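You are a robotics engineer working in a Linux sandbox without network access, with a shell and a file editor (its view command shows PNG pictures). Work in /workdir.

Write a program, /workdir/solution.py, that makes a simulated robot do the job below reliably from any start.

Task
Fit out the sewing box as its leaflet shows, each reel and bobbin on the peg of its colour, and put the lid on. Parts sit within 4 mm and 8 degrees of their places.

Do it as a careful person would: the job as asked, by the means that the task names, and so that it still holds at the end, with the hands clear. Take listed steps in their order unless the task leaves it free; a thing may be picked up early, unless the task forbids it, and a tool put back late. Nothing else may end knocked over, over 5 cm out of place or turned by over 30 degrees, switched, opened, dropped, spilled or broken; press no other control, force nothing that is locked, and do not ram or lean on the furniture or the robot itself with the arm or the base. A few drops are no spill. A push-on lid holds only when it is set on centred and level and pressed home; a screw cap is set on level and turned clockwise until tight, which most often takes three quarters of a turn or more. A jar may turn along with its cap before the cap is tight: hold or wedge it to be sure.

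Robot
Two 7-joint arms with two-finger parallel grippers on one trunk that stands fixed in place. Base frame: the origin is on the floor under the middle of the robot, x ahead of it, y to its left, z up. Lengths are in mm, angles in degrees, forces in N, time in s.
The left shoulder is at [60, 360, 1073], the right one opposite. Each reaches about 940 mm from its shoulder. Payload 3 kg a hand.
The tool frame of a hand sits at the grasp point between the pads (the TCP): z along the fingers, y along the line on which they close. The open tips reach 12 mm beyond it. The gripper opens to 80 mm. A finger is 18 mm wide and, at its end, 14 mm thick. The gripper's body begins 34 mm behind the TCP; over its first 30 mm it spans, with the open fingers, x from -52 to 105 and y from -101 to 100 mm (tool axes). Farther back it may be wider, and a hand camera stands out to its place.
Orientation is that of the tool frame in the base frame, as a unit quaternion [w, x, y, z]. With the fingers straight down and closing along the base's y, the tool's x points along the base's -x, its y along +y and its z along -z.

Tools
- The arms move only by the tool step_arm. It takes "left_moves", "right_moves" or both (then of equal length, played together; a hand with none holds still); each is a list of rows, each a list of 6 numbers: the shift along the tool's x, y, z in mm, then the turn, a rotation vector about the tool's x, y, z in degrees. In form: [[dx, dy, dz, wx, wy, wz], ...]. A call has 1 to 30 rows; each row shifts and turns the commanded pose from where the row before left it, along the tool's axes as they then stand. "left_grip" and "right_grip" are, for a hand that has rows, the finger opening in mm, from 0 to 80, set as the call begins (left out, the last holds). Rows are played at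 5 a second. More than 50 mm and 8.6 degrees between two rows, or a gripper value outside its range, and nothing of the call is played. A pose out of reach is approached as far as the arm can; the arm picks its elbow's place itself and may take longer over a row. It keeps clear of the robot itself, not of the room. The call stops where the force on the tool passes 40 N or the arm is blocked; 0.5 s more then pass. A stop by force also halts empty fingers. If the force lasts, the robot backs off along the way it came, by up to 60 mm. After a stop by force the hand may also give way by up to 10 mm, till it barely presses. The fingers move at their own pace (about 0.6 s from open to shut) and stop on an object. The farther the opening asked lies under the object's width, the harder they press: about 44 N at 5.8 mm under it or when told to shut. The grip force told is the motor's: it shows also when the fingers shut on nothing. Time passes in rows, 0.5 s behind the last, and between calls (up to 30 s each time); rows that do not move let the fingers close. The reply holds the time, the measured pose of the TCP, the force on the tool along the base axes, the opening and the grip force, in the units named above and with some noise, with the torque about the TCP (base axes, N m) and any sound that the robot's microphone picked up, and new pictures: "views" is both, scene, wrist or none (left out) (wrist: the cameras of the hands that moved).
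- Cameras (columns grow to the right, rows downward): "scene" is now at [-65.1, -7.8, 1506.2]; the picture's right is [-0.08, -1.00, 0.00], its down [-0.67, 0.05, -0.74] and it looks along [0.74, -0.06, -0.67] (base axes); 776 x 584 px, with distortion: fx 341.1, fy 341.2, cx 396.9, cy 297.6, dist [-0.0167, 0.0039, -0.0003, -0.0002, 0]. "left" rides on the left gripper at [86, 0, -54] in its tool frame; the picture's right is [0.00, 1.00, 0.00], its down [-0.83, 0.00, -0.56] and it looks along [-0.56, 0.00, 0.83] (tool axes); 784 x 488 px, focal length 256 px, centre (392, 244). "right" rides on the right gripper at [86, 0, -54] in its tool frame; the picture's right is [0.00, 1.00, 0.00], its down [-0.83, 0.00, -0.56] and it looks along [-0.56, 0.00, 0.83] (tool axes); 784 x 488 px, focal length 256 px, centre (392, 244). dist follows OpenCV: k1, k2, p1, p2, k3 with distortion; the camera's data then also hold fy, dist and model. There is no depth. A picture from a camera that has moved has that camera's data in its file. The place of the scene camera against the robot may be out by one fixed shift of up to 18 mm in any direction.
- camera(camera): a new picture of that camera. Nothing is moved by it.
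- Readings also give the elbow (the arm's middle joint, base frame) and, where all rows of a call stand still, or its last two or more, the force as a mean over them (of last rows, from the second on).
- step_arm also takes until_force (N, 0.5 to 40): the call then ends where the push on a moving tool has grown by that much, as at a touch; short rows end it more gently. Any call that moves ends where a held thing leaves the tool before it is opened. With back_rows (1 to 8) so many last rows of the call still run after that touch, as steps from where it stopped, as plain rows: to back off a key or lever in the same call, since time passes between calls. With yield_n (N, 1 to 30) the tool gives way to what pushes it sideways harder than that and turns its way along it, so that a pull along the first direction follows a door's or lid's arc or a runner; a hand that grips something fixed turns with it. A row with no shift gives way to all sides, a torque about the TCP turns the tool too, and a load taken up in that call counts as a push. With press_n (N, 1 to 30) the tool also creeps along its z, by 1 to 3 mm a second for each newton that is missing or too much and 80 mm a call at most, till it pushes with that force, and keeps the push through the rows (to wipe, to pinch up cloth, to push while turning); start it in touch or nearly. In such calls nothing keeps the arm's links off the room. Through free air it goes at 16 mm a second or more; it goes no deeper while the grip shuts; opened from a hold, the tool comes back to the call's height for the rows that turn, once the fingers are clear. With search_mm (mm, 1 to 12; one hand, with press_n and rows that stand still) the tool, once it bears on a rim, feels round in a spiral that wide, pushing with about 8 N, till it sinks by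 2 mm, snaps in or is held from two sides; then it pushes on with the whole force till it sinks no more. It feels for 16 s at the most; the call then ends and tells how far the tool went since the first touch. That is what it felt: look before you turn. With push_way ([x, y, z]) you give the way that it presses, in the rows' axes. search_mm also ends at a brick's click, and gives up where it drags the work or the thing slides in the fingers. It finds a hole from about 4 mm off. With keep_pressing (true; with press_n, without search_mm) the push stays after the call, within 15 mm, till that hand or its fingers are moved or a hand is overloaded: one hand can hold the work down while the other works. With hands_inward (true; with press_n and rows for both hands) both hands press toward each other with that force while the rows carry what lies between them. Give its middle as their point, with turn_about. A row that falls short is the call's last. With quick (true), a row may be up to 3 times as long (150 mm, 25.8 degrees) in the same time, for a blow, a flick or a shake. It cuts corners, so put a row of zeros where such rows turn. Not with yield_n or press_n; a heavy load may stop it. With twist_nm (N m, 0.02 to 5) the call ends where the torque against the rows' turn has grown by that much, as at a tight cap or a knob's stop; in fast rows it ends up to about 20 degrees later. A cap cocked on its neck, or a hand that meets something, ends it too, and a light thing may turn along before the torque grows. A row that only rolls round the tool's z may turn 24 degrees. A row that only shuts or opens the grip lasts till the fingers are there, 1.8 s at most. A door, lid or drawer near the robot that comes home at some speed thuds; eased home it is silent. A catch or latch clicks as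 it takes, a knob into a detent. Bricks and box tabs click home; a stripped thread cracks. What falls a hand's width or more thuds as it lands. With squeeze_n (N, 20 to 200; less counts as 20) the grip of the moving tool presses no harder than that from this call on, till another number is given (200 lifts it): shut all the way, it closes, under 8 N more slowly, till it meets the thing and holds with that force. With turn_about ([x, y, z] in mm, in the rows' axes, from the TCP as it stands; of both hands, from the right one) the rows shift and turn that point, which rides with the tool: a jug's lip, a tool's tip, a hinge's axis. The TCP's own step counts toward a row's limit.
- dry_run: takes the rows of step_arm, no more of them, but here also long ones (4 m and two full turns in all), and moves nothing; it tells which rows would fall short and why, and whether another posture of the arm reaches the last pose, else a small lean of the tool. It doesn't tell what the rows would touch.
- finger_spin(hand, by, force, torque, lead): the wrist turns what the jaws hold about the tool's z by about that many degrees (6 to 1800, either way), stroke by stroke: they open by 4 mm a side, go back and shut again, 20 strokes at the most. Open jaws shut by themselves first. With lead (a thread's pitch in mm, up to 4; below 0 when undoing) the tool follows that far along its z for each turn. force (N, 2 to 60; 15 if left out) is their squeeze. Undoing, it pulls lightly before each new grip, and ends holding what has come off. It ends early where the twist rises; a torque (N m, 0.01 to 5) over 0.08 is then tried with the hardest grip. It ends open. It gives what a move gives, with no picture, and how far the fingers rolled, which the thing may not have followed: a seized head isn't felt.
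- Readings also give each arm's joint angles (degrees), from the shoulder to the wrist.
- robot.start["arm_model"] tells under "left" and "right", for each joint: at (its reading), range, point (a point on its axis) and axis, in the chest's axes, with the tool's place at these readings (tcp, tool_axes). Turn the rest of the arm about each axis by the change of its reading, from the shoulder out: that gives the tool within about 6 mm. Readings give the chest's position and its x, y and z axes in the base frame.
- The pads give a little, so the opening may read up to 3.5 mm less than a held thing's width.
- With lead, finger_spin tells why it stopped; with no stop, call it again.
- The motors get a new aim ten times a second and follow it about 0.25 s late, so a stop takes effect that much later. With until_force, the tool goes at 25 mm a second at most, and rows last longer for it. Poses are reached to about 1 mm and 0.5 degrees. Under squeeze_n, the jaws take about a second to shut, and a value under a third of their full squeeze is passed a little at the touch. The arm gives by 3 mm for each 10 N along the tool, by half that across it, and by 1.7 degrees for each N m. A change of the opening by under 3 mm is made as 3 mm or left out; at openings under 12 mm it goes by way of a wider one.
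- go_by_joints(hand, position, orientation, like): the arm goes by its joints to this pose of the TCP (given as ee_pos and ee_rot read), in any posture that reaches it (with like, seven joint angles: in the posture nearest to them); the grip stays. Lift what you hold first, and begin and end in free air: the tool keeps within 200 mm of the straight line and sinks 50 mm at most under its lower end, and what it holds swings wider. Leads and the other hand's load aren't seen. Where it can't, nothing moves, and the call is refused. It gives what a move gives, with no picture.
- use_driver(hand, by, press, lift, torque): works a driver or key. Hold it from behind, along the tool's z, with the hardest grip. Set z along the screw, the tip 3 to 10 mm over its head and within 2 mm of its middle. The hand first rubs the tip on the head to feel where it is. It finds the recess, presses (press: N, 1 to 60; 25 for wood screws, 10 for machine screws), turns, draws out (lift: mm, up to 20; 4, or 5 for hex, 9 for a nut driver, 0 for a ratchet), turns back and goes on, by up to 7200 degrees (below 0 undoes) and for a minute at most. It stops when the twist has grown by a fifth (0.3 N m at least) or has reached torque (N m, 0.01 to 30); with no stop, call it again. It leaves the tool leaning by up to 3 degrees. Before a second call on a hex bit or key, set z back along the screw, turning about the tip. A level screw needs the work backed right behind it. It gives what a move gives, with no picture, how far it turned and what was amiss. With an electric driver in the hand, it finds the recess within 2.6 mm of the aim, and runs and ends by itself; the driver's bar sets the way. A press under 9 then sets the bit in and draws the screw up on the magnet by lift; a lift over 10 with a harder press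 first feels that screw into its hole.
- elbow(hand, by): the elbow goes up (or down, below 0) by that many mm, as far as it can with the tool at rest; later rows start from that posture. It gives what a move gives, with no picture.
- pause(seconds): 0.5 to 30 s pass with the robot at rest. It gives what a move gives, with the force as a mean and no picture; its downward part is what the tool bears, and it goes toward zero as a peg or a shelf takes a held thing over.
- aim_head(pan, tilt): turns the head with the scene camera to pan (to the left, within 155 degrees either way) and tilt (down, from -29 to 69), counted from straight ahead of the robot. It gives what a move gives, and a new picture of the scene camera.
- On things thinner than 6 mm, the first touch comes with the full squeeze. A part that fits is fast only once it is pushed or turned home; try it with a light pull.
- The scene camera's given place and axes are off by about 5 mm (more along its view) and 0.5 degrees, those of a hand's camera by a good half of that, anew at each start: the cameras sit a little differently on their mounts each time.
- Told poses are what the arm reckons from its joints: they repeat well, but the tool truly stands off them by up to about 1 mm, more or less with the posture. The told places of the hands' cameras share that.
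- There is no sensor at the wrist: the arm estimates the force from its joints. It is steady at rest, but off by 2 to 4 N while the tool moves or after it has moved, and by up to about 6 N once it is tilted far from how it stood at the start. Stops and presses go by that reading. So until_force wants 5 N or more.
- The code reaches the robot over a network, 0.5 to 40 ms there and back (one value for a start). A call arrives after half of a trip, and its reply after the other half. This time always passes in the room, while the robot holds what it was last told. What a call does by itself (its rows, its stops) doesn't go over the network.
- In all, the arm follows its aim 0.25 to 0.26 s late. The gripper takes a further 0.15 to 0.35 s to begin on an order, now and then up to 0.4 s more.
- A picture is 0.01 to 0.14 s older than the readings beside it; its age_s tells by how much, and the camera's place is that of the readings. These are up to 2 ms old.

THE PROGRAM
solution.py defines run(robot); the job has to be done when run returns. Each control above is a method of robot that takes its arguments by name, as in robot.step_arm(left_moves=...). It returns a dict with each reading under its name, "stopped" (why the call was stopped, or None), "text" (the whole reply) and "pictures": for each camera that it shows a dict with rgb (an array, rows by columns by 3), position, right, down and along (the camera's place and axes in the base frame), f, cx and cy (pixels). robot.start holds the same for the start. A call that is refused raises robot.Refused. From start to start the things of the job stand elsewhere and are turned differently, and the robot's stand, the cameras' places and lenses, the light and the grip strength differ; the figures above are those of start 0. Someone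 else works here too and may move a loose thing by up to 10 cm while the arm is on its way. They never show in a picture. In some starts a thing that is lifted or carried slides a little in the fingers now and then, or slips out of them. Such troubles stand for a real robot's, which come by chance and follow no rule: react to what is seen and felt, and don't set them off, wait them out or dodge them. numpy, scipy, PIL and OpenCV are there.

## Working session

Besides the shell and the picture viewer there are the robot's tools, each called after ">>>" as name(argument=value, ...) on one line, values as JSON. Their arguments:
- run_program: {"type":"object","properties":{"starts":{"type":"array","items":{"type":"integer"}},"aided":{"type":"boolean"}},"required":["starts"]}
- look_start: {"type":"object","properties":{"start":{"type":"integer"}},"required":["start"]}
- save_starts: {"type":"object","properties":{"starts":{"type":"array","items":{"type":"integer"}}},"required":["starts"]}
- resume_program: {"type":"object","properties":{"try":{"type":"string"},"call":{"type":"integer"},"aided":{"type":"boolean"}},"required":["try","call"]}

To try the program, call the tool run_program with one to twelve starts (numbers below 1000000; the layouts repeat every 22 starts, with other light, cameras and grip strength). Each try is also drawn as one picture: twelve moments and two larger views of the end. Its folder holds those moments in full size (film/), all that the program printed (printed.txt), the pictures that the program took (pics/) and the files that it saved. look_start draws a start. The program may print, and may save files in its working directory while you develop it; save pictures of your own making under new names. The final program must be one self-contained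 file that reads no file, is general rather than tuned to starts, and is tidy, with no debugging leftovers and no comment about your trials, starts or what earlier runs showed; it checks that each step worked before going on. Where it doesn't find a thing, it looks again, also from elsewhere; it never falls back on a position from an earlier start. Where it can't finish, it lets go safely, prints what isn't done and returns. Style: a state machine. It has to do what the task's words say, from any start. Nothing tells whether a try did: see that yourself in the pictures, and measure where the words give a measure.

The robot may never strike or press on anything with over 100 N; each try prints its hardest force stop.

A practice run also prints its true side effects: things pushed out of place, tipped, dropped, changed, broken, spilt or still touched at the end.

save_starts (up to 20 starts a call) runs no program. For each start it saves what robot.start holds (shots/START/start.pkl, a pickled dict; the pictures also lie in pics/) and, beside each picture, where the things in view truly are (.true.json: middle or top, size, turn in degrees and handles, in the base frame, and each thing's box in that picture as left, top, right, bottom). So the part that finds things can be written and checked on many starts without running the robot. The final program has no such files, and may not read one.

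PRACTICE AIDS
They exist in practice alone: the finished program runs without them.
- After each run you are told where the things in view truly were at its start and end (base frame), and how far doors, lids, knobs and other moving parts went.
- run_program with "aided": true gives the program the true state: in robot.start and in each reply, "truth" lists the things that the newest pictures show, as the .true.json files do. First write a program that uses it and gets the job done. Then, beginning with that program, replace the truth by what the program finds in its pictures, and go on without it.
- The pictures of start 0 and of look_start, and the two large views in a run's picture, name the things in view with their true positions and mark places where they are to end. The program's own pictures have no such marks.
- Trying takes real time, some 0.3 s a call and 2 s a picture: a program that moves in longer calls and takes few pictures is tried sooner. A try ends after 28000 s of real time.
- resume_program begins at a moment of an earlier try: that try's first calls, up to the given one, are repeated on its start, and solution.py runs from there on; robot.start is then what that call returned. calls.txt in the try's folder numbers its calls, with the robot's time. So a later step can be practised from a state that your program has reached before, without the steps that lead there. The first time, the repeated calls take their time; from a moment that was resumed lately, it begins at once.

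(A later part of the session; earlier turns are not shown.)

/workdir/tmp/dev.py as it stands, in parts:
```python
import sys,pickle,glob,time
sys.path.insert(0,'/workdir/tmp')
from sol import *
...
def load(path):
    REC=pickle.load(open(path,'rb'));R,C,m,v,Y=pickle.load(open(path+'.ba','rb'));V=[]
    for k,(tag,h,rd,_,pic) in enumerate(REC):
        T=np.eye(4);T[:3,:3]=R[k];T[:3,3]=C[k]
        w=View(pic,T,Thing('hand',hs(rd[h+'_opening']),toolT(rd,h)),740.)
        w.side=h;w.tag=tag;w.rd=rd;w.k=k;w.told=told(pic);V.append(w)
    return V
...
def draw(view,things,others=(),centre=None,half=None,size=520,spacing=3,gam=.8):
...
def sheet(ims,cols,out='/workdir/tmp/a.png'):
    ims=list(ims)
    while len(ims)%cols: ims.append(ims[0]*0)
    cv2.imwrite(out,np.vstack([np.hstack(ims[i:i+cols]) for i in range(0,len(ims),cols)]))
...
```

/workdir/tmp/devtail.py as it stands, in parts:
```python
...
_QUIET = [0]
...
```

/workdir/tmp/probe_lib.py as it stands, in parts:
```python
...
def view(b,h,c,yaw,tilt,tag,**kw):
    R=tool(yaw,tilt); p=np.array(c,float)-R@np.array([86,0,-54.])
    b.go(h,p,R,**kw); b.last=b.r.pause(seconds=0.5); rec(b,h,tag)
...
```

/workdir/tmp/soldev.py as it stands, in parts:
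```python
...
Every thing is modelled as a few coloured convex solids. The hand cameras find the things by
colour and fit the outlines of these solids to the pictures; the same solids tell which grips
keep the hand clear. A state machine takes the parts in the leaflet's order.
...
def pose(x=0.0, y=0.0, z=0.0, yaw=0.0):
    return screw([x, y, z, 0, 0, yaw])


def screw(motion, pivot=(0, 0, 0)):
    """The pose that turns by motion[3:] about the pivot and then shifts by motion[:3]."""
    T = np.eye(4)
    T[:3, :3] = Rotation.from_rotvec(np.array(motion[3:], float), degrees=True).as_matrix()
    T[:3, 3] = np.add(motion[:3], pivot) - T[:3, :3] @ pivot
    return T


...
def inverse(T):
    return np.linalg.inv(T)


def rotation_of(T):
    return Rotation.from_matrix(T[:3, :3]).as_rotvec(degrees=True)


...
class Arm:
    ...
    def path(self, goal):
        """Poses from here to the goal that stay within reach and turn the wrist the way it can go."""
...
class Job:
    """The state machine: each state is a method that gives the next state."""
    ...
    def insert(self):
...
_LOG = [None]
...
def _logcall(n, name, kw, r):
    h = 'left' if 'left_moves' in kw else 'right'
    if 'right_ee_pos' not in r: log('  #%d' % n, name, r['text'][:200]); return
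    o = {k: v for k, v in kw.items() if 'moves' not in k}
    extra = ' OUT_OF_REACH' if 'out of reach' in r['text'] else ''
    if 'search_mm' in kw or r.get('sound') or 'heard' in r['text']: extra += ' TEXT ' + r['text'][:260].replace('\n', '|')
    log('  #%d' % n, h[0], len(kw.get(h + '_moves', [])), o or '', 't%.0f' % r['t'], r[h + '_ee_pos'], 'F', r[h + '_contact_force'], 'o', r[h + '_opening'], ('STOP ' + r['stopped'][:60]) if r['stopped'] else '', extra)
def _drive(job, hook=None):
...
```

View /workdir/runs/011_start8/film.png

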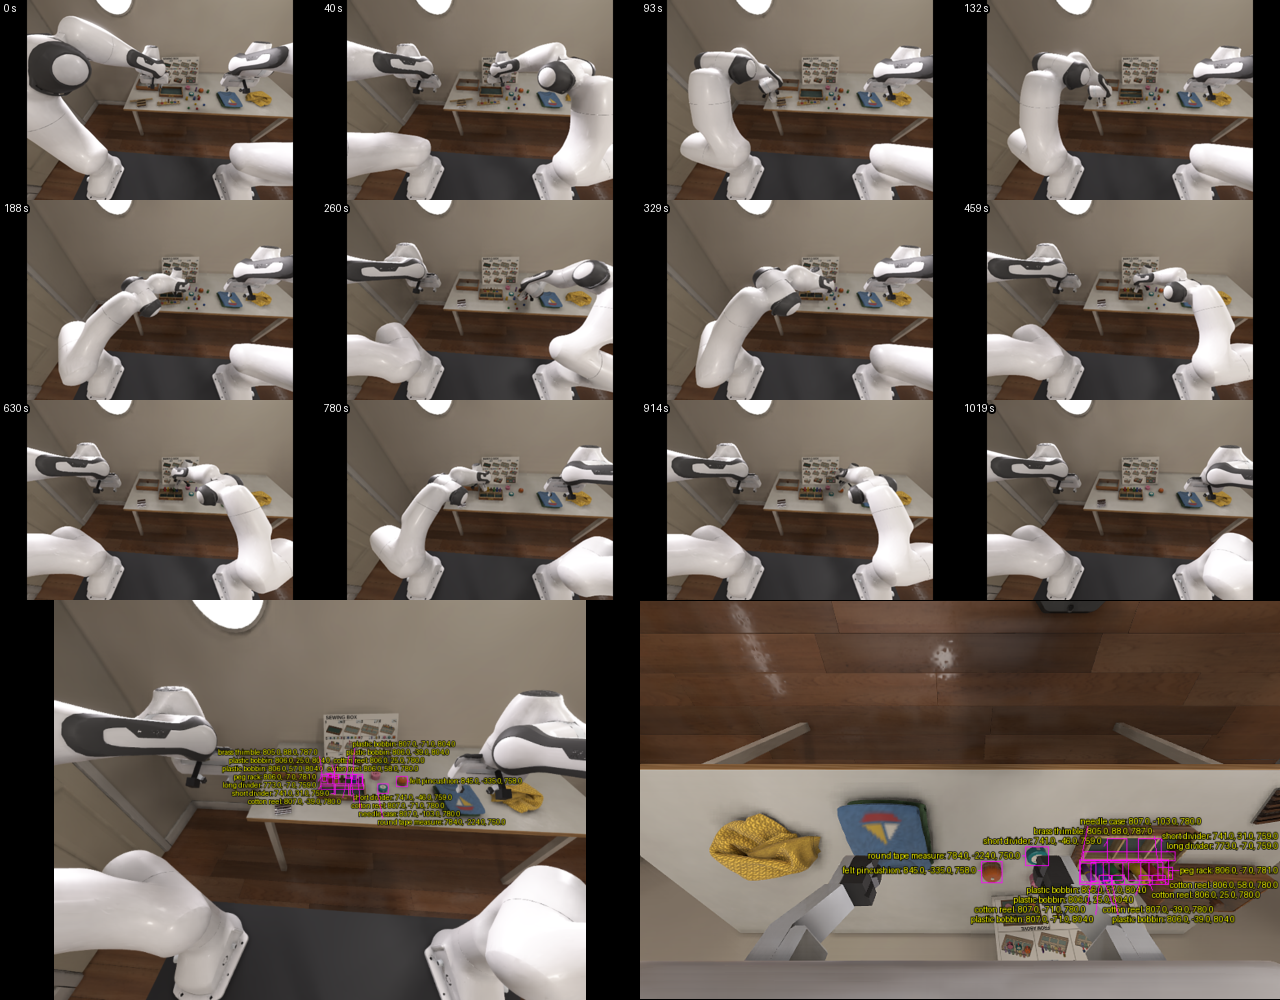

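```bash
cd /workdir/runs/011_start8; grep -n "STOP\|OUT_OF\|TEXT\|plan \|search_again\|back_off\|dropped" log.txt | cut -c1-170 | head -70; grep -n "approach pincushion" log.txt | head -1
```

```text
54:    plan left cost 3.1 fall 0.0 pick [-76.59  15.  ] 501 place [-89.88  15.  ] 686 hold [ 0. 45. 22.] to box
100:    plan left cost 0.6 fall 0.0 pick [-76.59   0.  ] 494 place [0.44 0.  ] 677 hold [ 0.  0. 22.] to box
145:    plan left cost 1.7 fall 0.0 pick [-76.59   5.  ] 451 place [0.72 5.  ] 682 hold [ 0. 20. 22.] to box
190:    plan right cost 1.8 fall 0.0 pick [60.18 20.  ] 555 place [50.41 20.  ] 683 hold [ 0.  0. 53.] to box
236:    plan right cost 7.4 fall 3.4 pick [60. 30.] 536 place [50.59 29.7 ] 692 hold [ 0.  0. 36.] to rack
243:STATE search_again red reel
252:    plan right cost 7.4 fall 3.4 pick [40. 30.] 532 place [50.59 29.7 ] 692 hold [ 0.  0. 36.] to rack
296:    plan left cost 4.8 fall 9.5 pick [-50.  25.] 685 place [-69.81  24.9 ] 684 hold [ 0.  0. 28.] to rack
344:    plan right cost 2.1 fall 1.6 pick [40. 15.] 656 place [60.52 14.76] 690 hold [ 0.  0. 28.] to rack
390:    plan right cost 1.5 fall 1.6 pick [60. 15.] 554 place [70.14 14.82] 686 hold [ 0.  0. 28.] to rack
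435:    plan left cost 1.9 fall 0.7 pick [-60.  15.] 685 place [-60.04  14.84] 681 hold [ 0.   0.  15.5] to rack
482:    plan right cost 5.0 fall 0.7 pick [60. 30.] 475 place [70.41 29.82] 692 hold [ 0.  0. 17.] to rack
527:    plan right cost 2.0 fall 1.1 pick [60. 15.] 454 place [59.89 14.76] 687 hold [ 0.   0.  15.5] to rack
571:    plan right cost 1.9 fall 1.2 pick [50. 15.] 476 place [70.19 14.82] 684 hold [ 0.   0.  15.5] to rack
615:    plan right cost 1.2 fall 0.0 pick [50. 15.] 674 place [80.15 14.88] 684 hold [ 0.  0. 42.] to rack
648:  #373 r 11 {'until_force': 7} t676 [807.4, -102.9, 802.8] F [-0.1, 1.2, 0.9] o 15.0 STOP stopped in row 8 (right hand): the force on the tool changed 
676:    plan right cost 0.0 fall 0.0 pick [ 50. -10.] 652 place [ 80. -10.] 680 hold [ 0.  0. 15.] to [644.38  81.37 740.29]
719:    plan left cost 3.5 fall 1.1 pick [-70.    10.11] 549 place [-59.47   9.84] 685 hold [ 0.  0. 15.] to rack
766:    plan right cost 4.5 fall 14.4 pick [50. 10.] 682 place [40.27 10.  ] 686 hold [ 0.  0. 28.] to box
781:STATE back_off pincushion
783:STATE search_again pincushion
791:    plan right cost 4.5 fall 14.4 pick [50. 10.] 683 place [40.27 10.  ] 686 hold [ 0.  0. 28.] to box
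805:STATE back_off pincushion
807:STATE search_again pincushion
815:    plan right cost 4.5 fall 14.4 pick [50. 10.] 683 place [40.27 10.  ] 686 hold [ 0.  0. 28.] to box
829:STATE back_off pincushion
831:STATE search_again pincushion
839:    plan right cost 4.5 fall 14.4 pick [50. 10.] 683 place [40.27 10.  ] 686 hold [ 0.  0. 28.] to box
853:STATE back_off pincushion
855:STATE search_again pincushion
863:    plan right cost 4.5 fall 14.4 pick [50. 10.] 683 place [40.27 10.  ] 686 hold [ 0.  0. 28.] to box
877:STATE back_off pincushion
879:STATE search_again pincushion
887:    plan right cost 4.5 fall 14.4 pick [50. 10.] 682 place [40.27 10.  ] 686 hold [ 0.  0. 28.] to box
901:STATE back_off pincushion
903:STATE search_again pincushion
911:    plan right cost 4.5 fall 14.4 pick [50. 10.] 683 place [40.27 10.  ] 686 hold [ 0.  0. 28.] to box
925:STATE back_off pincushion
927:STATE search_again pincushion
935:    plan right cost 4.5 fall 14.4 pick [50. 10.] 683 place [40.27 10.  ] 686 hold [ 0.  0. 28.] to box
949:STATE back_off pincushion
951:STATE search_again pincushion
765:STATE approach pincushion
```

```bash
cd /workdir/runs/011_start8; sed -n '236,251p;636,673p;765,783p' log.txt | cut -c1-150; grep -c . log.txt; grep "fit" log.txt | awk '{for(i=1;i<=NF;i++) if($i=="sup" && $(i+1)<0.6) print}' | cut -c1-130 | head -30
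```

```text
    plan right cost 7.4 fall 3.4 pick [60. 30.] 536 place [50.59 29.7 ] 692 hold [ 0.  0. 36.] to rack
  #133 r 16 {'right_grip': 34.0} t256 [714.3, -290.9, 856.3] F [0.8, 0.3, 1.0] o 34.2  
  #134 r 1 {'views': 'wrist'} t257 [714.4, -290.8, 856.3] F [0.5, 0.3, 0.3] o 34.2  
    fit red reel [134] sup 0.91 at [ 715.42 -291.12  740.29] d [-0.05  0.13  0.  ] [ 0.  0. -0.]
  #135 r 4 {'until_force': 10} t260 [715.8, -291.5, 792.5] F [-0.4, 1.1, -0.8] o 34.2  
  #136 r 1 {'views': 'wrist'} t261 [715.8, -291.5, 792.4] F [-0.4, 1.2, -0.9] o 34.2  
    fit red reel [134, 136] sup 0.44 at [ 715.34 -291.24  740.42] d [-0.08 -0.12  0.13] [ 0.  0. -0.]
STATE search_again red reel
  #137 r 3  t262 [715.4, -291.2, 812.1] F [-0.4, 1.5, -1.2] o 34.2  
  #138 r 8 {'right_grip': 80.0} t264 [695.1, -351.4, 901.0] F [-0.4, 1.3, -1.0] o 79.7  
  #139 r 1 {'views': 'wrist'} t265 [695.4, -351.3, 901.0] F [-0.3, 1.5, -1.1] o 79.7  
  #140 r 13 {'right_grip': 80.0} t268 [696.3, -250.8, 899.5] F [0.4, -0.8, 0.1] o 79.7  
  #141 r 1 {'views': 'wrist'} t269 [696.2, -251.0, 899.6] F [0.4, -0.8, 0.1] o 79.7  
    search red reel (array([ 729.6, -366.4,  740.3]), np.float64(0.0), 0) 0.93
STATE choose red reel
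STATE approach red reel
  #366 r 2 {'until_force': 10} t667 [806.2, -103.2, 844.1] F [-1.0, -0.3, 0.9] o 15.0  
  #367 r 1 {'views': 'wrist'} t668 [806.2, -103.1, 844.2] F [-1.0, -0.3, 0.9] o 15.0  
    fit needle case [367] sup 0.64 at [ 805.28 -103.86  802.14] d [-0.45 -0.34  0.17] [-0.43  0.27  0.  ]
    fit rack [367] sup 0.74 at [804.83  -7.58 747.59] d [-0.38  0.02  0.1 ] [-0.   -0.    0.37]
  #368 r 5 {'until_force': 10} t670 [806.7, -103.2, 809.8] F [-1.4, 0.6, -0.4] o 15.0  
  #369 r 1 {'views': 'wrist'} t671 [806.5, -103.3, 809.5] F [-1.4, 0.6, -0.5] o 15.0  
    fit needle case [369] sup 0.46 at [ 805.77 -103.56  767.63] d [-0.26  0.04  0.27] [0.03 0.09 0.  ]
    fit rack [367, 369] sup 0.71 at [804.82  -7.55 747.81] d [-0.01  0.03  0.22] [0.   0.   0.02]
  #370 r 2  t672 [806.5, -103.2, 808.3] F [-1.0, 0.9, 0.2] o 15.0  
  #371 r 2  t673 [806.2, -103.1, 807.1] F [-0.8, 0.8, 0.5] o 15.0  
  #372 r 2  t674 [806.9, -103.0, 808.2] F [-0.7, -0.2, 0.7] o 15.0  
STATE insert needle case
  #373 r 11 {'until_force': 7} t676 [807.4, -102.9, 802.8] F [-0.1, 1.2, 0.9] o 15.0 STOP stopped in row 8 (right hand): the force on the tool changed
  #374 r 5  t677 [807.6, -102.9, 813.2] F [0.6, 0.8, -0.3] o 15.0  
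STATE align needle case
  #375 r 5 {'until_force': 10} t679 [805.7, -103.1, 843.0] F [0.1, 0.8, -0.5] o 15.0  
  #376 r 1 {'views': 'wrist'} t680 [805.8, -103.1, 843.0] F [0.0, 0.9, -0.4] o 15.0  
    fit needle case [376] sup 0.65 at [ 805.16 -103.6   801.65] d [ 0.21 -0.1   0.58] [-0.07 -0.15  0.  ]
    fit rack [376] sup 0.75 at [804.89  -7.37 747.79] d [ 0.07  0.18 -0.01] [ 0.   -0.   -0.03]
  #377 r 5 {'until_force': 10} t682 [806.8, -103.1, 809.5] F [0.7, 1.3, 1.6] o 15.0  
  #378 r 1 {'views': 'wrist'} t683 [806.9, -103.0, 809.6] F [0.8, 1.3, 1.5] o 15.0  
    fit needle case [378] sup 0.45 at [ 806.25 -103.64  767.7 ] d [-0.13  0.02 -0.49] [0.03 0.04 0.  ]
    fit rack [376, 378] sup 0.76 at [804.94  -7.38 747.77] d [ 0.05 -0.01 -0.03] [ 0.  0. -0.]
  #379 r 2  t684 [806.8, -102.5, 808.4] F [1.0, 1.8, 1.2] o 15.0  
  #380 r 2  t685 [806.7, -102.6, 807.2] F [0.6, 1.9, 0.8] o 15.0  
  #381 r 2  t686 [806.8, -102.5, 808.2] F [0.6, 1.4, 0.6] o 15.0  
STATE insert needle case
  #382 r 11 {'until_force': 7} t689 [806.3, -103.4, 794.1] F [-0.1, 2.1, 2.4] o 15.0  
  #383 r 2 {'until_force': 7} t690 [806.3, -103.4, 794.1] F [-0.7, 1.9, 4.3] o 15.0  
STATE release needle case
  #384 r 5 {'right_grip': 26.0} t692 [806.2, -103.5, 794.2] F [0.1, 2.0, 0.3] o 26.2  
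  #385 r 8  t694 [806.4, -102.8, 821.9] F [0.5, 0.5, -0.5] o 26.2  
  #386 r 3 {'right_grip': 80.0} t696 [806.3, -103.1, 866.8] F [0.2, -0.4, -2.2] o 80.0  
STATE check needle case
  #387 r 1 {'views': 'wrist'} t696 [806.3, -103.1, 866.6] F [0.2, -0.4, -2.2] o 80.0  
    fit rack [387] sup 0.78 at [804.73  -7.18 748.13] d [-0.21  0.2   0.36] [-0.    0.    0.01]
    fit needle case [387] sup 0.55 at [ 805.27 -102.42  753.01] d [-0.38  0.76  0.81] [-0.27 -0.14  0.  ]
STATE choose needle case
STATE approach pincushion
    plan right cost 4.5 fall 14.4 pick [50. 10.] 682 place [40.27 10.  ] 686 hold [ 0.  0. 28.] to box
  #443 l 27 {'left_grip': 80.0} t794 [448.3, 418.8, 1050.0] F [1.9, -1.3, -0.6] o 80.0  
  #444 r 24 {'right_grip': 63.0} t800 [844.8, -336.0, 849.5] F [0.8, 0.6, -0.5] o 63.0  
  #445 r 1 {'views': 'wrist'} t800 [844.9, -335.9, 849.9] F [0.7, 0.6, -0.9] o 63.0  
    fit pincushion [445] sup 0.86 at [ 844.32 -334.29  740.29] d [0.31 0.28 0.  ] [0. 0. 0.]
  #446 r 4 {'until_force': 10} t804 [844.5, -334.4, 791.9] F [0.0, 2.3, 1.3] o 63.0  
  #447 r 1 {'views': 'wrist'} t804 [844.5, -334.5, 792.1] F [-0.1, 2.3, 1.3] o 63.0  
    fit pincushion [445, 447] sup 0.83 at [ 843.9  -334.77  741.22] d [-0.42 -0.48  0.92] [0. 0. 0.]
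  #448 r 2  t805 [843.5, -334.4, 793.2] F [-1.0, 2.0, 1.5] o 63.0  
  #449 r 2  t806 [844.5, -335.4, 792.2] F [-1.5, 2.4, 1.0] o 63.0  
  #450 r 2  t807 [843.5, -334.4, 793.0] F [-0.9, 1.2, 1.3] o 63.0  
  #451 r 9 {'until_force': 8} t810 [844.4, -334.8, 768.8] F [-0.5, 2.0, 1.2] o 63.0  
STATE grasp pincushion
  #452 r 5 {'right_grip': 0.0} t812 [844.4, -334.8, 768.8] F [-0.5, 2.0, 1.1] o 41.0  
  #453 r 5 {'right_grip': 63.0} t813 [844.4, -334.8, 768.8] F [-0.4, 2.0, 1.1] o 63.0  
STATE back_off pincushion
  #454 r 8  t816 [844.2, -334.9, 829.3] F [1.2, 0.2, 0.5] o 63.0  
STATE search_again pincushion
960
    fit red reel [134, 136] sup 0.44 at [ 715.34 -291.24  740.42] d [-0.08 -0.12  0.13] [ 0.  0. -0.]
    fit yellow reel [179] sup 0.27 at [ 705.3  -170.25  740.99] d [ 0.11  0.09 -0.  ] [ 0.  0. -0.]
    fit yellow bobbin [287] sup 0.46 at [ 644.76 -248.4   739.35] d [-0.03  0.02 -0.  ] [ 0.  0. -0.]
    fit yellow bobbin [287] sup 0.48 at [ 644.74 -248.39  739.31] d [-0.01  0.01 -0.04] [-0.01  0.02 -0.  ]
    fit yellow bobbin [291] sup 0.48 at [804.35  23.8  855.13] d [-0.02  0.01  0.18] [-0.08  0.04  0.  ]
    fit yellow bobbin [293] sup 0.28 at [804.55  25.1  819.38] d [ 0.03  0.01 -0.09] [ 0.02 -0.03 -0.  ]
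    fit green bobbin [312] sup 0.57 at [ 589.67 -177.35  739.51] d [-0.07  0.04 -0.  ] [ 0.  0. -0.]
    fit green bobbin [312] sup 0.58 at [ 589.69 -177.24  739.54] d [0.02 0.11 0.03] [ 0.33 -0.18  0.  ]
    fit blue bobbin [337] sup 0.51 at [ 638.62 -329.21  740.07] d [-0.04  0.03  0.  ] [0. 0. 0.]
    fit blue bobbin [337] sup 0.57 at [ 638.59 -329.21  739.92] d [-0.04  0.   -0.15] [-0.17  0.16  0.  ]
    fit needle case [354] sup 0.55 at [ 846.6  -278.97  740.29] d [0.96 0.06 0.  ] [0. 0. 0.]
    fit needle case [369] sup 0.46 at [ 805.77 -103.56  767.63] d [-0.26  0.04  0.27] [0.03 0.09 0.  ]
    fit needle case [378] sup 0.45 at [ 806.25 -103.64  767.7 ] d [-0.13  0.02 -0.49] [0.03 0.04 0.  ]
    fit needle case [387] sup 0.55 at [ 805.27 -102.42  753.01] d [-0.38  0.76  0.81] [-0.27 -0.14  0.  ]
    fit thimble [397] sup 0.49 at [ 762.4  -295.93  740.26] d [-0.01  0.01  0.  ] [0. 0. 0.]
    fit thimble [397] sup 0.26 at [ 762.28 -296.06  739.49] d [-0.12 -0.13 -0.77] [-0.22  0.19  0.  ]
    fit thimble [403] sup 0.29 at [643.77  80.68 780.67] d [-0.    0.01  0.91] [-0.08  0.01  0.  ]
    fit thimble [405] sup 0.23 at [644.5   81.35 747.39] d [0.   0.05 0.93] [ 0.01 -0.    0.  ]
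    fit thimble [426] sup 0.41 at [644.81  81.59 741.01] d [ 0.05  0.02 -0.  ] [-0. -0.  0.]
    fit thimble [426] sup 0.39 at [644.7   81.51 742.4 ] d [-0.11 -0.08  1.39] [-0.02 -0.    0.  ]
    fit thimble [431] sup 0.39 at [803.6   88.83 829.34] d [0.01 0.05 0.03] [ 0.08  0.02 -0.  ]
    fit thimble [433] sup 0.28 at [805.54  87.14 796.86] d [ 0.04 -0.06  1.61] [-0.02 -0.01  0.  ]
    fit rack [442] sup 0.58 at [806.21  -8.75 748.3 ] d [-0.11 -0.17 -0.16] [-0.    0.   -0.09]
```

```bash
cd /workdir && cat > tmp/rp.py <<'E'
import sys,pickle,glob,time
sys.path.insert(0,'/workdir/tmp')
import soldev
from soldev import *
from dev import draw,sheet
def calls(d,rgb=True):
    f=open(d+'/calls.pkl','rb');C=[]
    while True:
        try: c=pickle.load(f)
        except EOFError: break
        C.append(c)
    return C
def unpack(r):
    r=dict(r);r['pictures']={k:{**p,'rgb':cv2.imdecode(p['rgb'],1)} for k,p in r['pictures'].items()};return r
class Done(Exception): pass
class Fake:
    replay=True
    class Refused(Exception): pass
    def __init__(s,d,stop=10**9):
        s.C=calls(d);s.start=unpack(s.C[0][2]);s.n=0;s.stop=stop
    def __getattr__(s,name):
        def call(**kw):
            if s.n+1>=len(s.C) or s.n>=s.stop: raise Done
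            s.n+=1;n,k,r=s.C[s.n]
            if n!=name or set(k)!=set(kw): print('DIVERGED at',s.n);raise Done
            soldev._logcall(s.n,name,kw,r)
            return unpack(r)
        return call
def rundir(k,s): return f'/workdir/runs/{k:03d}_start{s}'
def replay(d,stop=10**9,hook=None,verbose=False):
    soldev._LOG[0]=sys.stdout if verbose else None
    job=Job(Fake(d,stop))
    try: soldev._drive(job,hook)
    except Done: pass
    return job
V=soldev._VIEWS
E
cat > tmp/t.py <<'E'
from rp import *
C=calls(rundir(11,8))
def P(r,h):
    T=pose(*r[h+'_ee_pos']);T[:3,:3]=Rotation.from_quat(np.roll(r[h+'_ee_rot'],-1)).as_matrix();return T
cmd={h:P(C[0][2],h) for h in('left','right')};last=dict(cmd)
for i,(n,k,r) in enumerate(C[1:],1):
    h='left' if 'left_moves' in k else 'right';T=cmd[h];T0=T
    for row in k[h+'_moves']: T=T@screw(row)
    M=P(r,h)
    if r['stopped']: T=M
    cmd[h]=T
    if 40<=i<=52 or 66<=i<=76 or 366<=i<=384: print(i,len(k[h+'_moves']),'move',T[:3,3]-T0[:3,3],'err',M[:3,3]-T[:3,3],rotation_of(M@inverse(T)),np.array(r[h+'_joint angles']))
print(C[373][2]['text'][:700])
E
cd tmp; python t.py
```

```text
40 18 move [ 125.76 -292.56   45.19] err [-0.95  0.1  -1.66] [0.15 0.13 0.21] [ 23.4  57.7  -2.2  65.3  19.8  52.9 -78.8]
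41 2 move [-0.01 -0.43 -0.1 ] err [-0.54 -0.26 -1.76] [ 0.19 -0.19  0.05] [ 23.5  57.6  -2.2  65.6  19.7  52.3 -79.3]
42 1 move [0. 0. 0.] err [-0.54 -0.16 -1.86] [ 0.19 -0.19  0.05] [ 23.5  57.6  -2.2  65.6  19.7  52.4 -79.3]
43 5 move [  0.44  -0.15 -32.09] err [-0.18  0.39 -2.07] [-0.06 -0.12  0.09] [ 23.4  61.3  -2.   63.7  19.4  50.6 -78.9]
44 1 move [0. 0. 0.] err [-0.18  0.19 -1.87] [-0.06 -0.12  0.09] [ 23.5  61.3  -2.   63.7  19.4  50.6 -78.9]
45 2 move [-0.26 -0.35 -1.83] err [ 0.08 -0.46 -2.13] [ 0.06 -0.24  0.19] [ 23.5  61.6  -2.   63.4  19.4  50.6 -78.8]
46 2 move [-0.25  0.65  0.27] err [ 0.03 -0.41 -1.9 ] [ 0.17 -0.03 -0.13] [ 24.4  61.9  -3.7  62.7  21.5  51.8 -80.1]
47 2 move [ 0.04 -0.05 -0.23] err [ 0.29  0.14 -1.77] [0.28 0.24 0.02] [ 24.5  61.8  -3.8  62.9  21.5  51.6 -79.6]
48 11 move [ -0.2   -0.62 -14.13] err [-0.02 -0.34 -2.64] [-0.1   0.01  0.08] [ 24.3  63.2  -3.3  62.8  21.7  49.7 -80.3]
49 8 move [  0.25   0.58 -17.13] err [-0.66 -0.22 -1.5 ] [ 0.01 -0.23  0.13] [ 24.3  65.1  -3.2  61.8  21.4  49.  -80.1]
50 5 move [0. 0. 0.] err [-0.06  0.18 -2.  ] [0.09 0.19 0.24] [ 24.1  65.6  -3.2  60.8  21.3  50.  -80. ]
51 8 move [-0.1   0.05 30.  ] err [-0.36  0.04 -1.8 ] [0.09 0.19 0.24] [ 24.2  61.9  -3.2  63.   20.9  51.4 -79.4]
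52 3 move [-0.15  0.07 45.  ] err [-0.31 -0.53 -1.5 ] [-0.07 -0.13  0.28] [ 24.2  56.8  -3.3  65.5  20.1  53.5 -78.5]
66 20 move [ 116.68 -248.46   47.18] err [-0.55  0.13 -1.96] [-0.3   0.11 -0.27] [ 43.2  58.2 -26.7  68.3  27.   59.3  13.9]
67 2 move [0.4  0.13 0.76] err [-0.75 -0.01 -1.72] [-0.16 -0.22 -0.03] [ 43.6  58.2 -27.1  68.5  26.6  59.1  14.7]
68 1 move [0. 0. 0.] err [-0.65  0.19 -1.82] [-0.16 -0.22 -0.03] [ 43.6  58.2 -27.1  68.5  26.7  59.1  14.7]
69 5 move [ -0.1   -0.17 -34.47] err [-0.95 -0.34 -1.95] [-0.03 -0.    0.23] [ 42.4  61.8 -25.7  66.6  27.1  57.5  14.8]
70 1 move [0. 0. 0.] err [-0.95 -0.34 -1.75] [-0.03 -0.    0.23] [ 42.4  61.8 -25.7  66.6  27.1  57.5  14.8]
71 2 move [ 0.15  0.67 -2.2 ] err [ 0.01 -0.11 -1.26] [-0.08 -0.11  0.02] [ 42.5  61.8 -25.7  67.   27.   56.6  14.2]
72 2 move [-0.96 -0.23 -0.49] err [-0.14  0.02 -1.76] [-0.07 -0.2  -0.17] [ 42.6  61.7 -25.7  67.4  27.   56.4  14.2]
73 2 move [ 0.15 -0.13  0.5 ] err [-0.28  0.25 -1.47] [-0.06 -0.29  0.1 ] [ 42.7  61.6 -25.8  67.4  27.1  56.5  14.7]
74 11 move [  0.07  -0.22 -14.3 ] err [-0.75  0.17 -1.37] [-0.05  0.19 -0.08] [ 42.   63.3 -25.1  66.2  27.1  56.2  14.3]
75 9 move [  0.6    0.09 -18.09] err [-0.36  0.18 -0.88] [-0.04  0.1  -0.27] [ 41.6  65.2 -24.5  65.4  27.3  54.6  14.4]
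76 5 move [0. 0. 0.] err [-0.16  0.18 -1.98] [-0.04  0.1  -0.27] [ 41.6  65.3 -24.5  65.3  27.3  54.6  14.4]
366 2 move [0.34 0.3  0.51] err [ 1.01  1.51 -3.21] [ 0.18 -0.   -0.34] [ 24.4  58.5 -12.5  63.7  29.   55.3 -77.4]
367 1 move [0. 0. 0.] err [ 1.01  1.61 -3.11] [ 0.18 -0.   -0.34] [ 24.4  58.5 -12.5  63.6  29.   55.4 -77.4]
368 5 move [  0.11  -0.24 -34.39] err [ 1.4   1.75 -3.12] [ 0.36 -0.26 -0.17] [ 23.2  61.6 -10.6  63.4  30.1  51.7 -79.8]
369 1 move [0. 0. 0.] err [ 1.2   1.65 -3.42] [ 0.28 -0.19 -0.07] [ 23.2  61.5 -10.6  63.4  30.1  51.7 -79.8]
370 2 move [ 0.06  0.18 -1.68] err [ 1.14  1.57 -2.94] [ 0.22 -0.07  0.06] [ 23.   61.7 -10.3  63.4  30.4  51.6 -80.2]
371 2 move [ 0.07  0.08 -0.48] err [ 0.78  1.59 -3.65] [ 0.15  0.06 -0.25] [ 23.   61.7 -10.3  63.5  30.5  51.3 -79.7]
372 2 move [ 0.37 -0.01  0.72] err [ 1.11  1.7  -3.27] [ 0.11 -0.29 -0.13] [ 23.   61.5 -10.2  63.9  30.5  50.8 -80.4]
373 11 move [ 1.61  1.8  -8.67] err [0. 0. 0.] [ 0. -0. -0.] [ 22.5  62.5  -9.7  62.7  30.5  51.5 -80.4]
374 5 move [ 0.  0. 10.] err [0.2 0.  0.4] [ 0. -0. -0.] [ 22.5  61.3  -9.7  63.2  30.3  51.9 -80.2]
375 5 move [-1.03 -0.21 30.62] err [-0.67  0.01 -0.42] [0.01 0.13 0.19] [ 23.   57.7 -10.3  65.4  29.3  53.4 -79.2]
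376 1 move [0. 0. 0.] err [-0.57  0.01 -0.42] [0.01 0.13 0.19] [ 23.   57.7 -10.2  65.4  29.3  53.4 -79.2]
377 5 move [  0.75   0.25 -33.71] err [-0.32 -0.24 -0.21] [-0.25 -0.19 -0.08] [ 22.3  61.1  -9.1  64.2  29.9  50.5 -79.9]
378 1 move [0. 0. 0.] err [-0.22 -0.14 -0.11] [-0.25 -0.19 -0.08] [ 22.3  61.1  -9.1  64.2  29.9  50.5 -79.9]
379 2 move [-0.24  0.23 -1.79] err [-0.08  0.13  0.48] [-0.42 -0.24 -0.38] [ 22.   61.2  -8.7  64.2  30.2  50.4 -80.2]
380 2 move [-0.14 -0.27 -0.59] err [-0.04  0.3  -0.13] [-0.24 -0.25 -0.1 ] [ 21.6  61.4  -8.3  64.   30.4  50.5 -81. ]
381 2 move [-0.03 -0.18  0.61] err [0.09 0.58 0.26] [-0.06 -0.26  0.17] [ 21.6  61.3  -8.3  64.1  30.4  50.6 -81. ]
382 11 move [ -0.2   -0.26 -14.39] err [-0.21 -0.06  0.54] [-0.04 -0.19 -0.04] [ 21.5  62.7  -8.1  63.6  30.4  49.6 -80.7]
383 2 move [ 0.36  0.63 -1.29] err [-0.56 -0.69  1.83] [-0.01 -0.11 -0.24] [ 21.5  62.7  -8.1  63.5  30.4  49.7 -80.7]
384 5 move [0. 0. 0.] err [-0.66 -0.79  1.93] [-0.01 -0.11 -0.24] [ 21.5  62.7  -8.   63.6  30.4  49.6 -80.7]
t: 675.9
left_ee_pos: [449.4, 418.4, 1051.7]
left_ee_rot: [-0.002, -0.001, 1.0, 0.0]
left_contact_force: [2.2, -1.1, 0.1]
left_torque: [0.24, 0.12, 0.0]
left_opening: 80.0
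left_gripper_force: 0.0
left_joint angles: [24.5, -29.9, -31.3, 147.3, -17.4, 60.3, 5.8]
left_elbow: [-9.9, 438.9, 1382.0]
right_ee_pos: [807.4, -102.9, 802.8]
right_ee_rot: [0.109, -0.638, 0.756, 0.096]
right_contact_force: [-0.1, 1.2, 0.9]
right_torque: [-0.22, 0.1, 0.03]
right_opening: 15.0
right_gripper_force: 39.1
right_joint angles: [22.5, 62.5, -9.7, 62.7, 30.5, 51.5, -80.4]
right_elbow: [359.0, -250.8, 1146.9]
right joints allow a turn about the tool's z of: [210.0, -140.0]
chest position: [-0.1, -0.0, 1073.0]
ches
```

```bash
cd /workdir && cat > tmp/ov2.py <<'E'
# usage: ov2.py run start  view[:name][:half] ...   overlays of the last fit in that view
from rp import *
import copy
d=rundir(int(sys.argv[1]),int(sys.argv[2]));want=[a.split(':') for a in sys.argv[3:]]
shots={}
f0=soldev.fit
def f1(thing,views,others,*a,**k):
    s=f0(thing,views,others,*a,**k)
    if soldev._QUIET[0]: return s
    for v in views:
        for i,w in enumerate(want):
            if getattr(v,'k',None)==int(w[0]) and (len(w)<2 or w[1] in thing.name) and (len(w)>1 and w[1] or i not in shots):
                half=float(w[2]) if len(w)>2 else None
                shots[i]=draw(v,[thing],[o for o in others if o.name!=thing.name],half=half,size=440,spacing=4)
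    return s
soldev.fit=f1
job=replay(d,max(int(w[0]) for w in want)+1)
def raw(k):
    im=(255*np.clip(V[k].image/1.25,0,1)**.8).astype('u1')[::-1,::-1,::-1]
    return cv2.resize(im[:,148:636],(440,440))
sheet([shots[i] if i in shots else raw(int(w[0])) for i,w in enumerate(want)],4)
E
cd tmp; time python ov2.py 11 8 179 287 293:bobbin 369:needle 397 405 433:thimble 354 44:divider 44:box 293:rack 53:divider
```

```text
real	0m34.967s
user	0m44.021s
sys	0m0.692s
```

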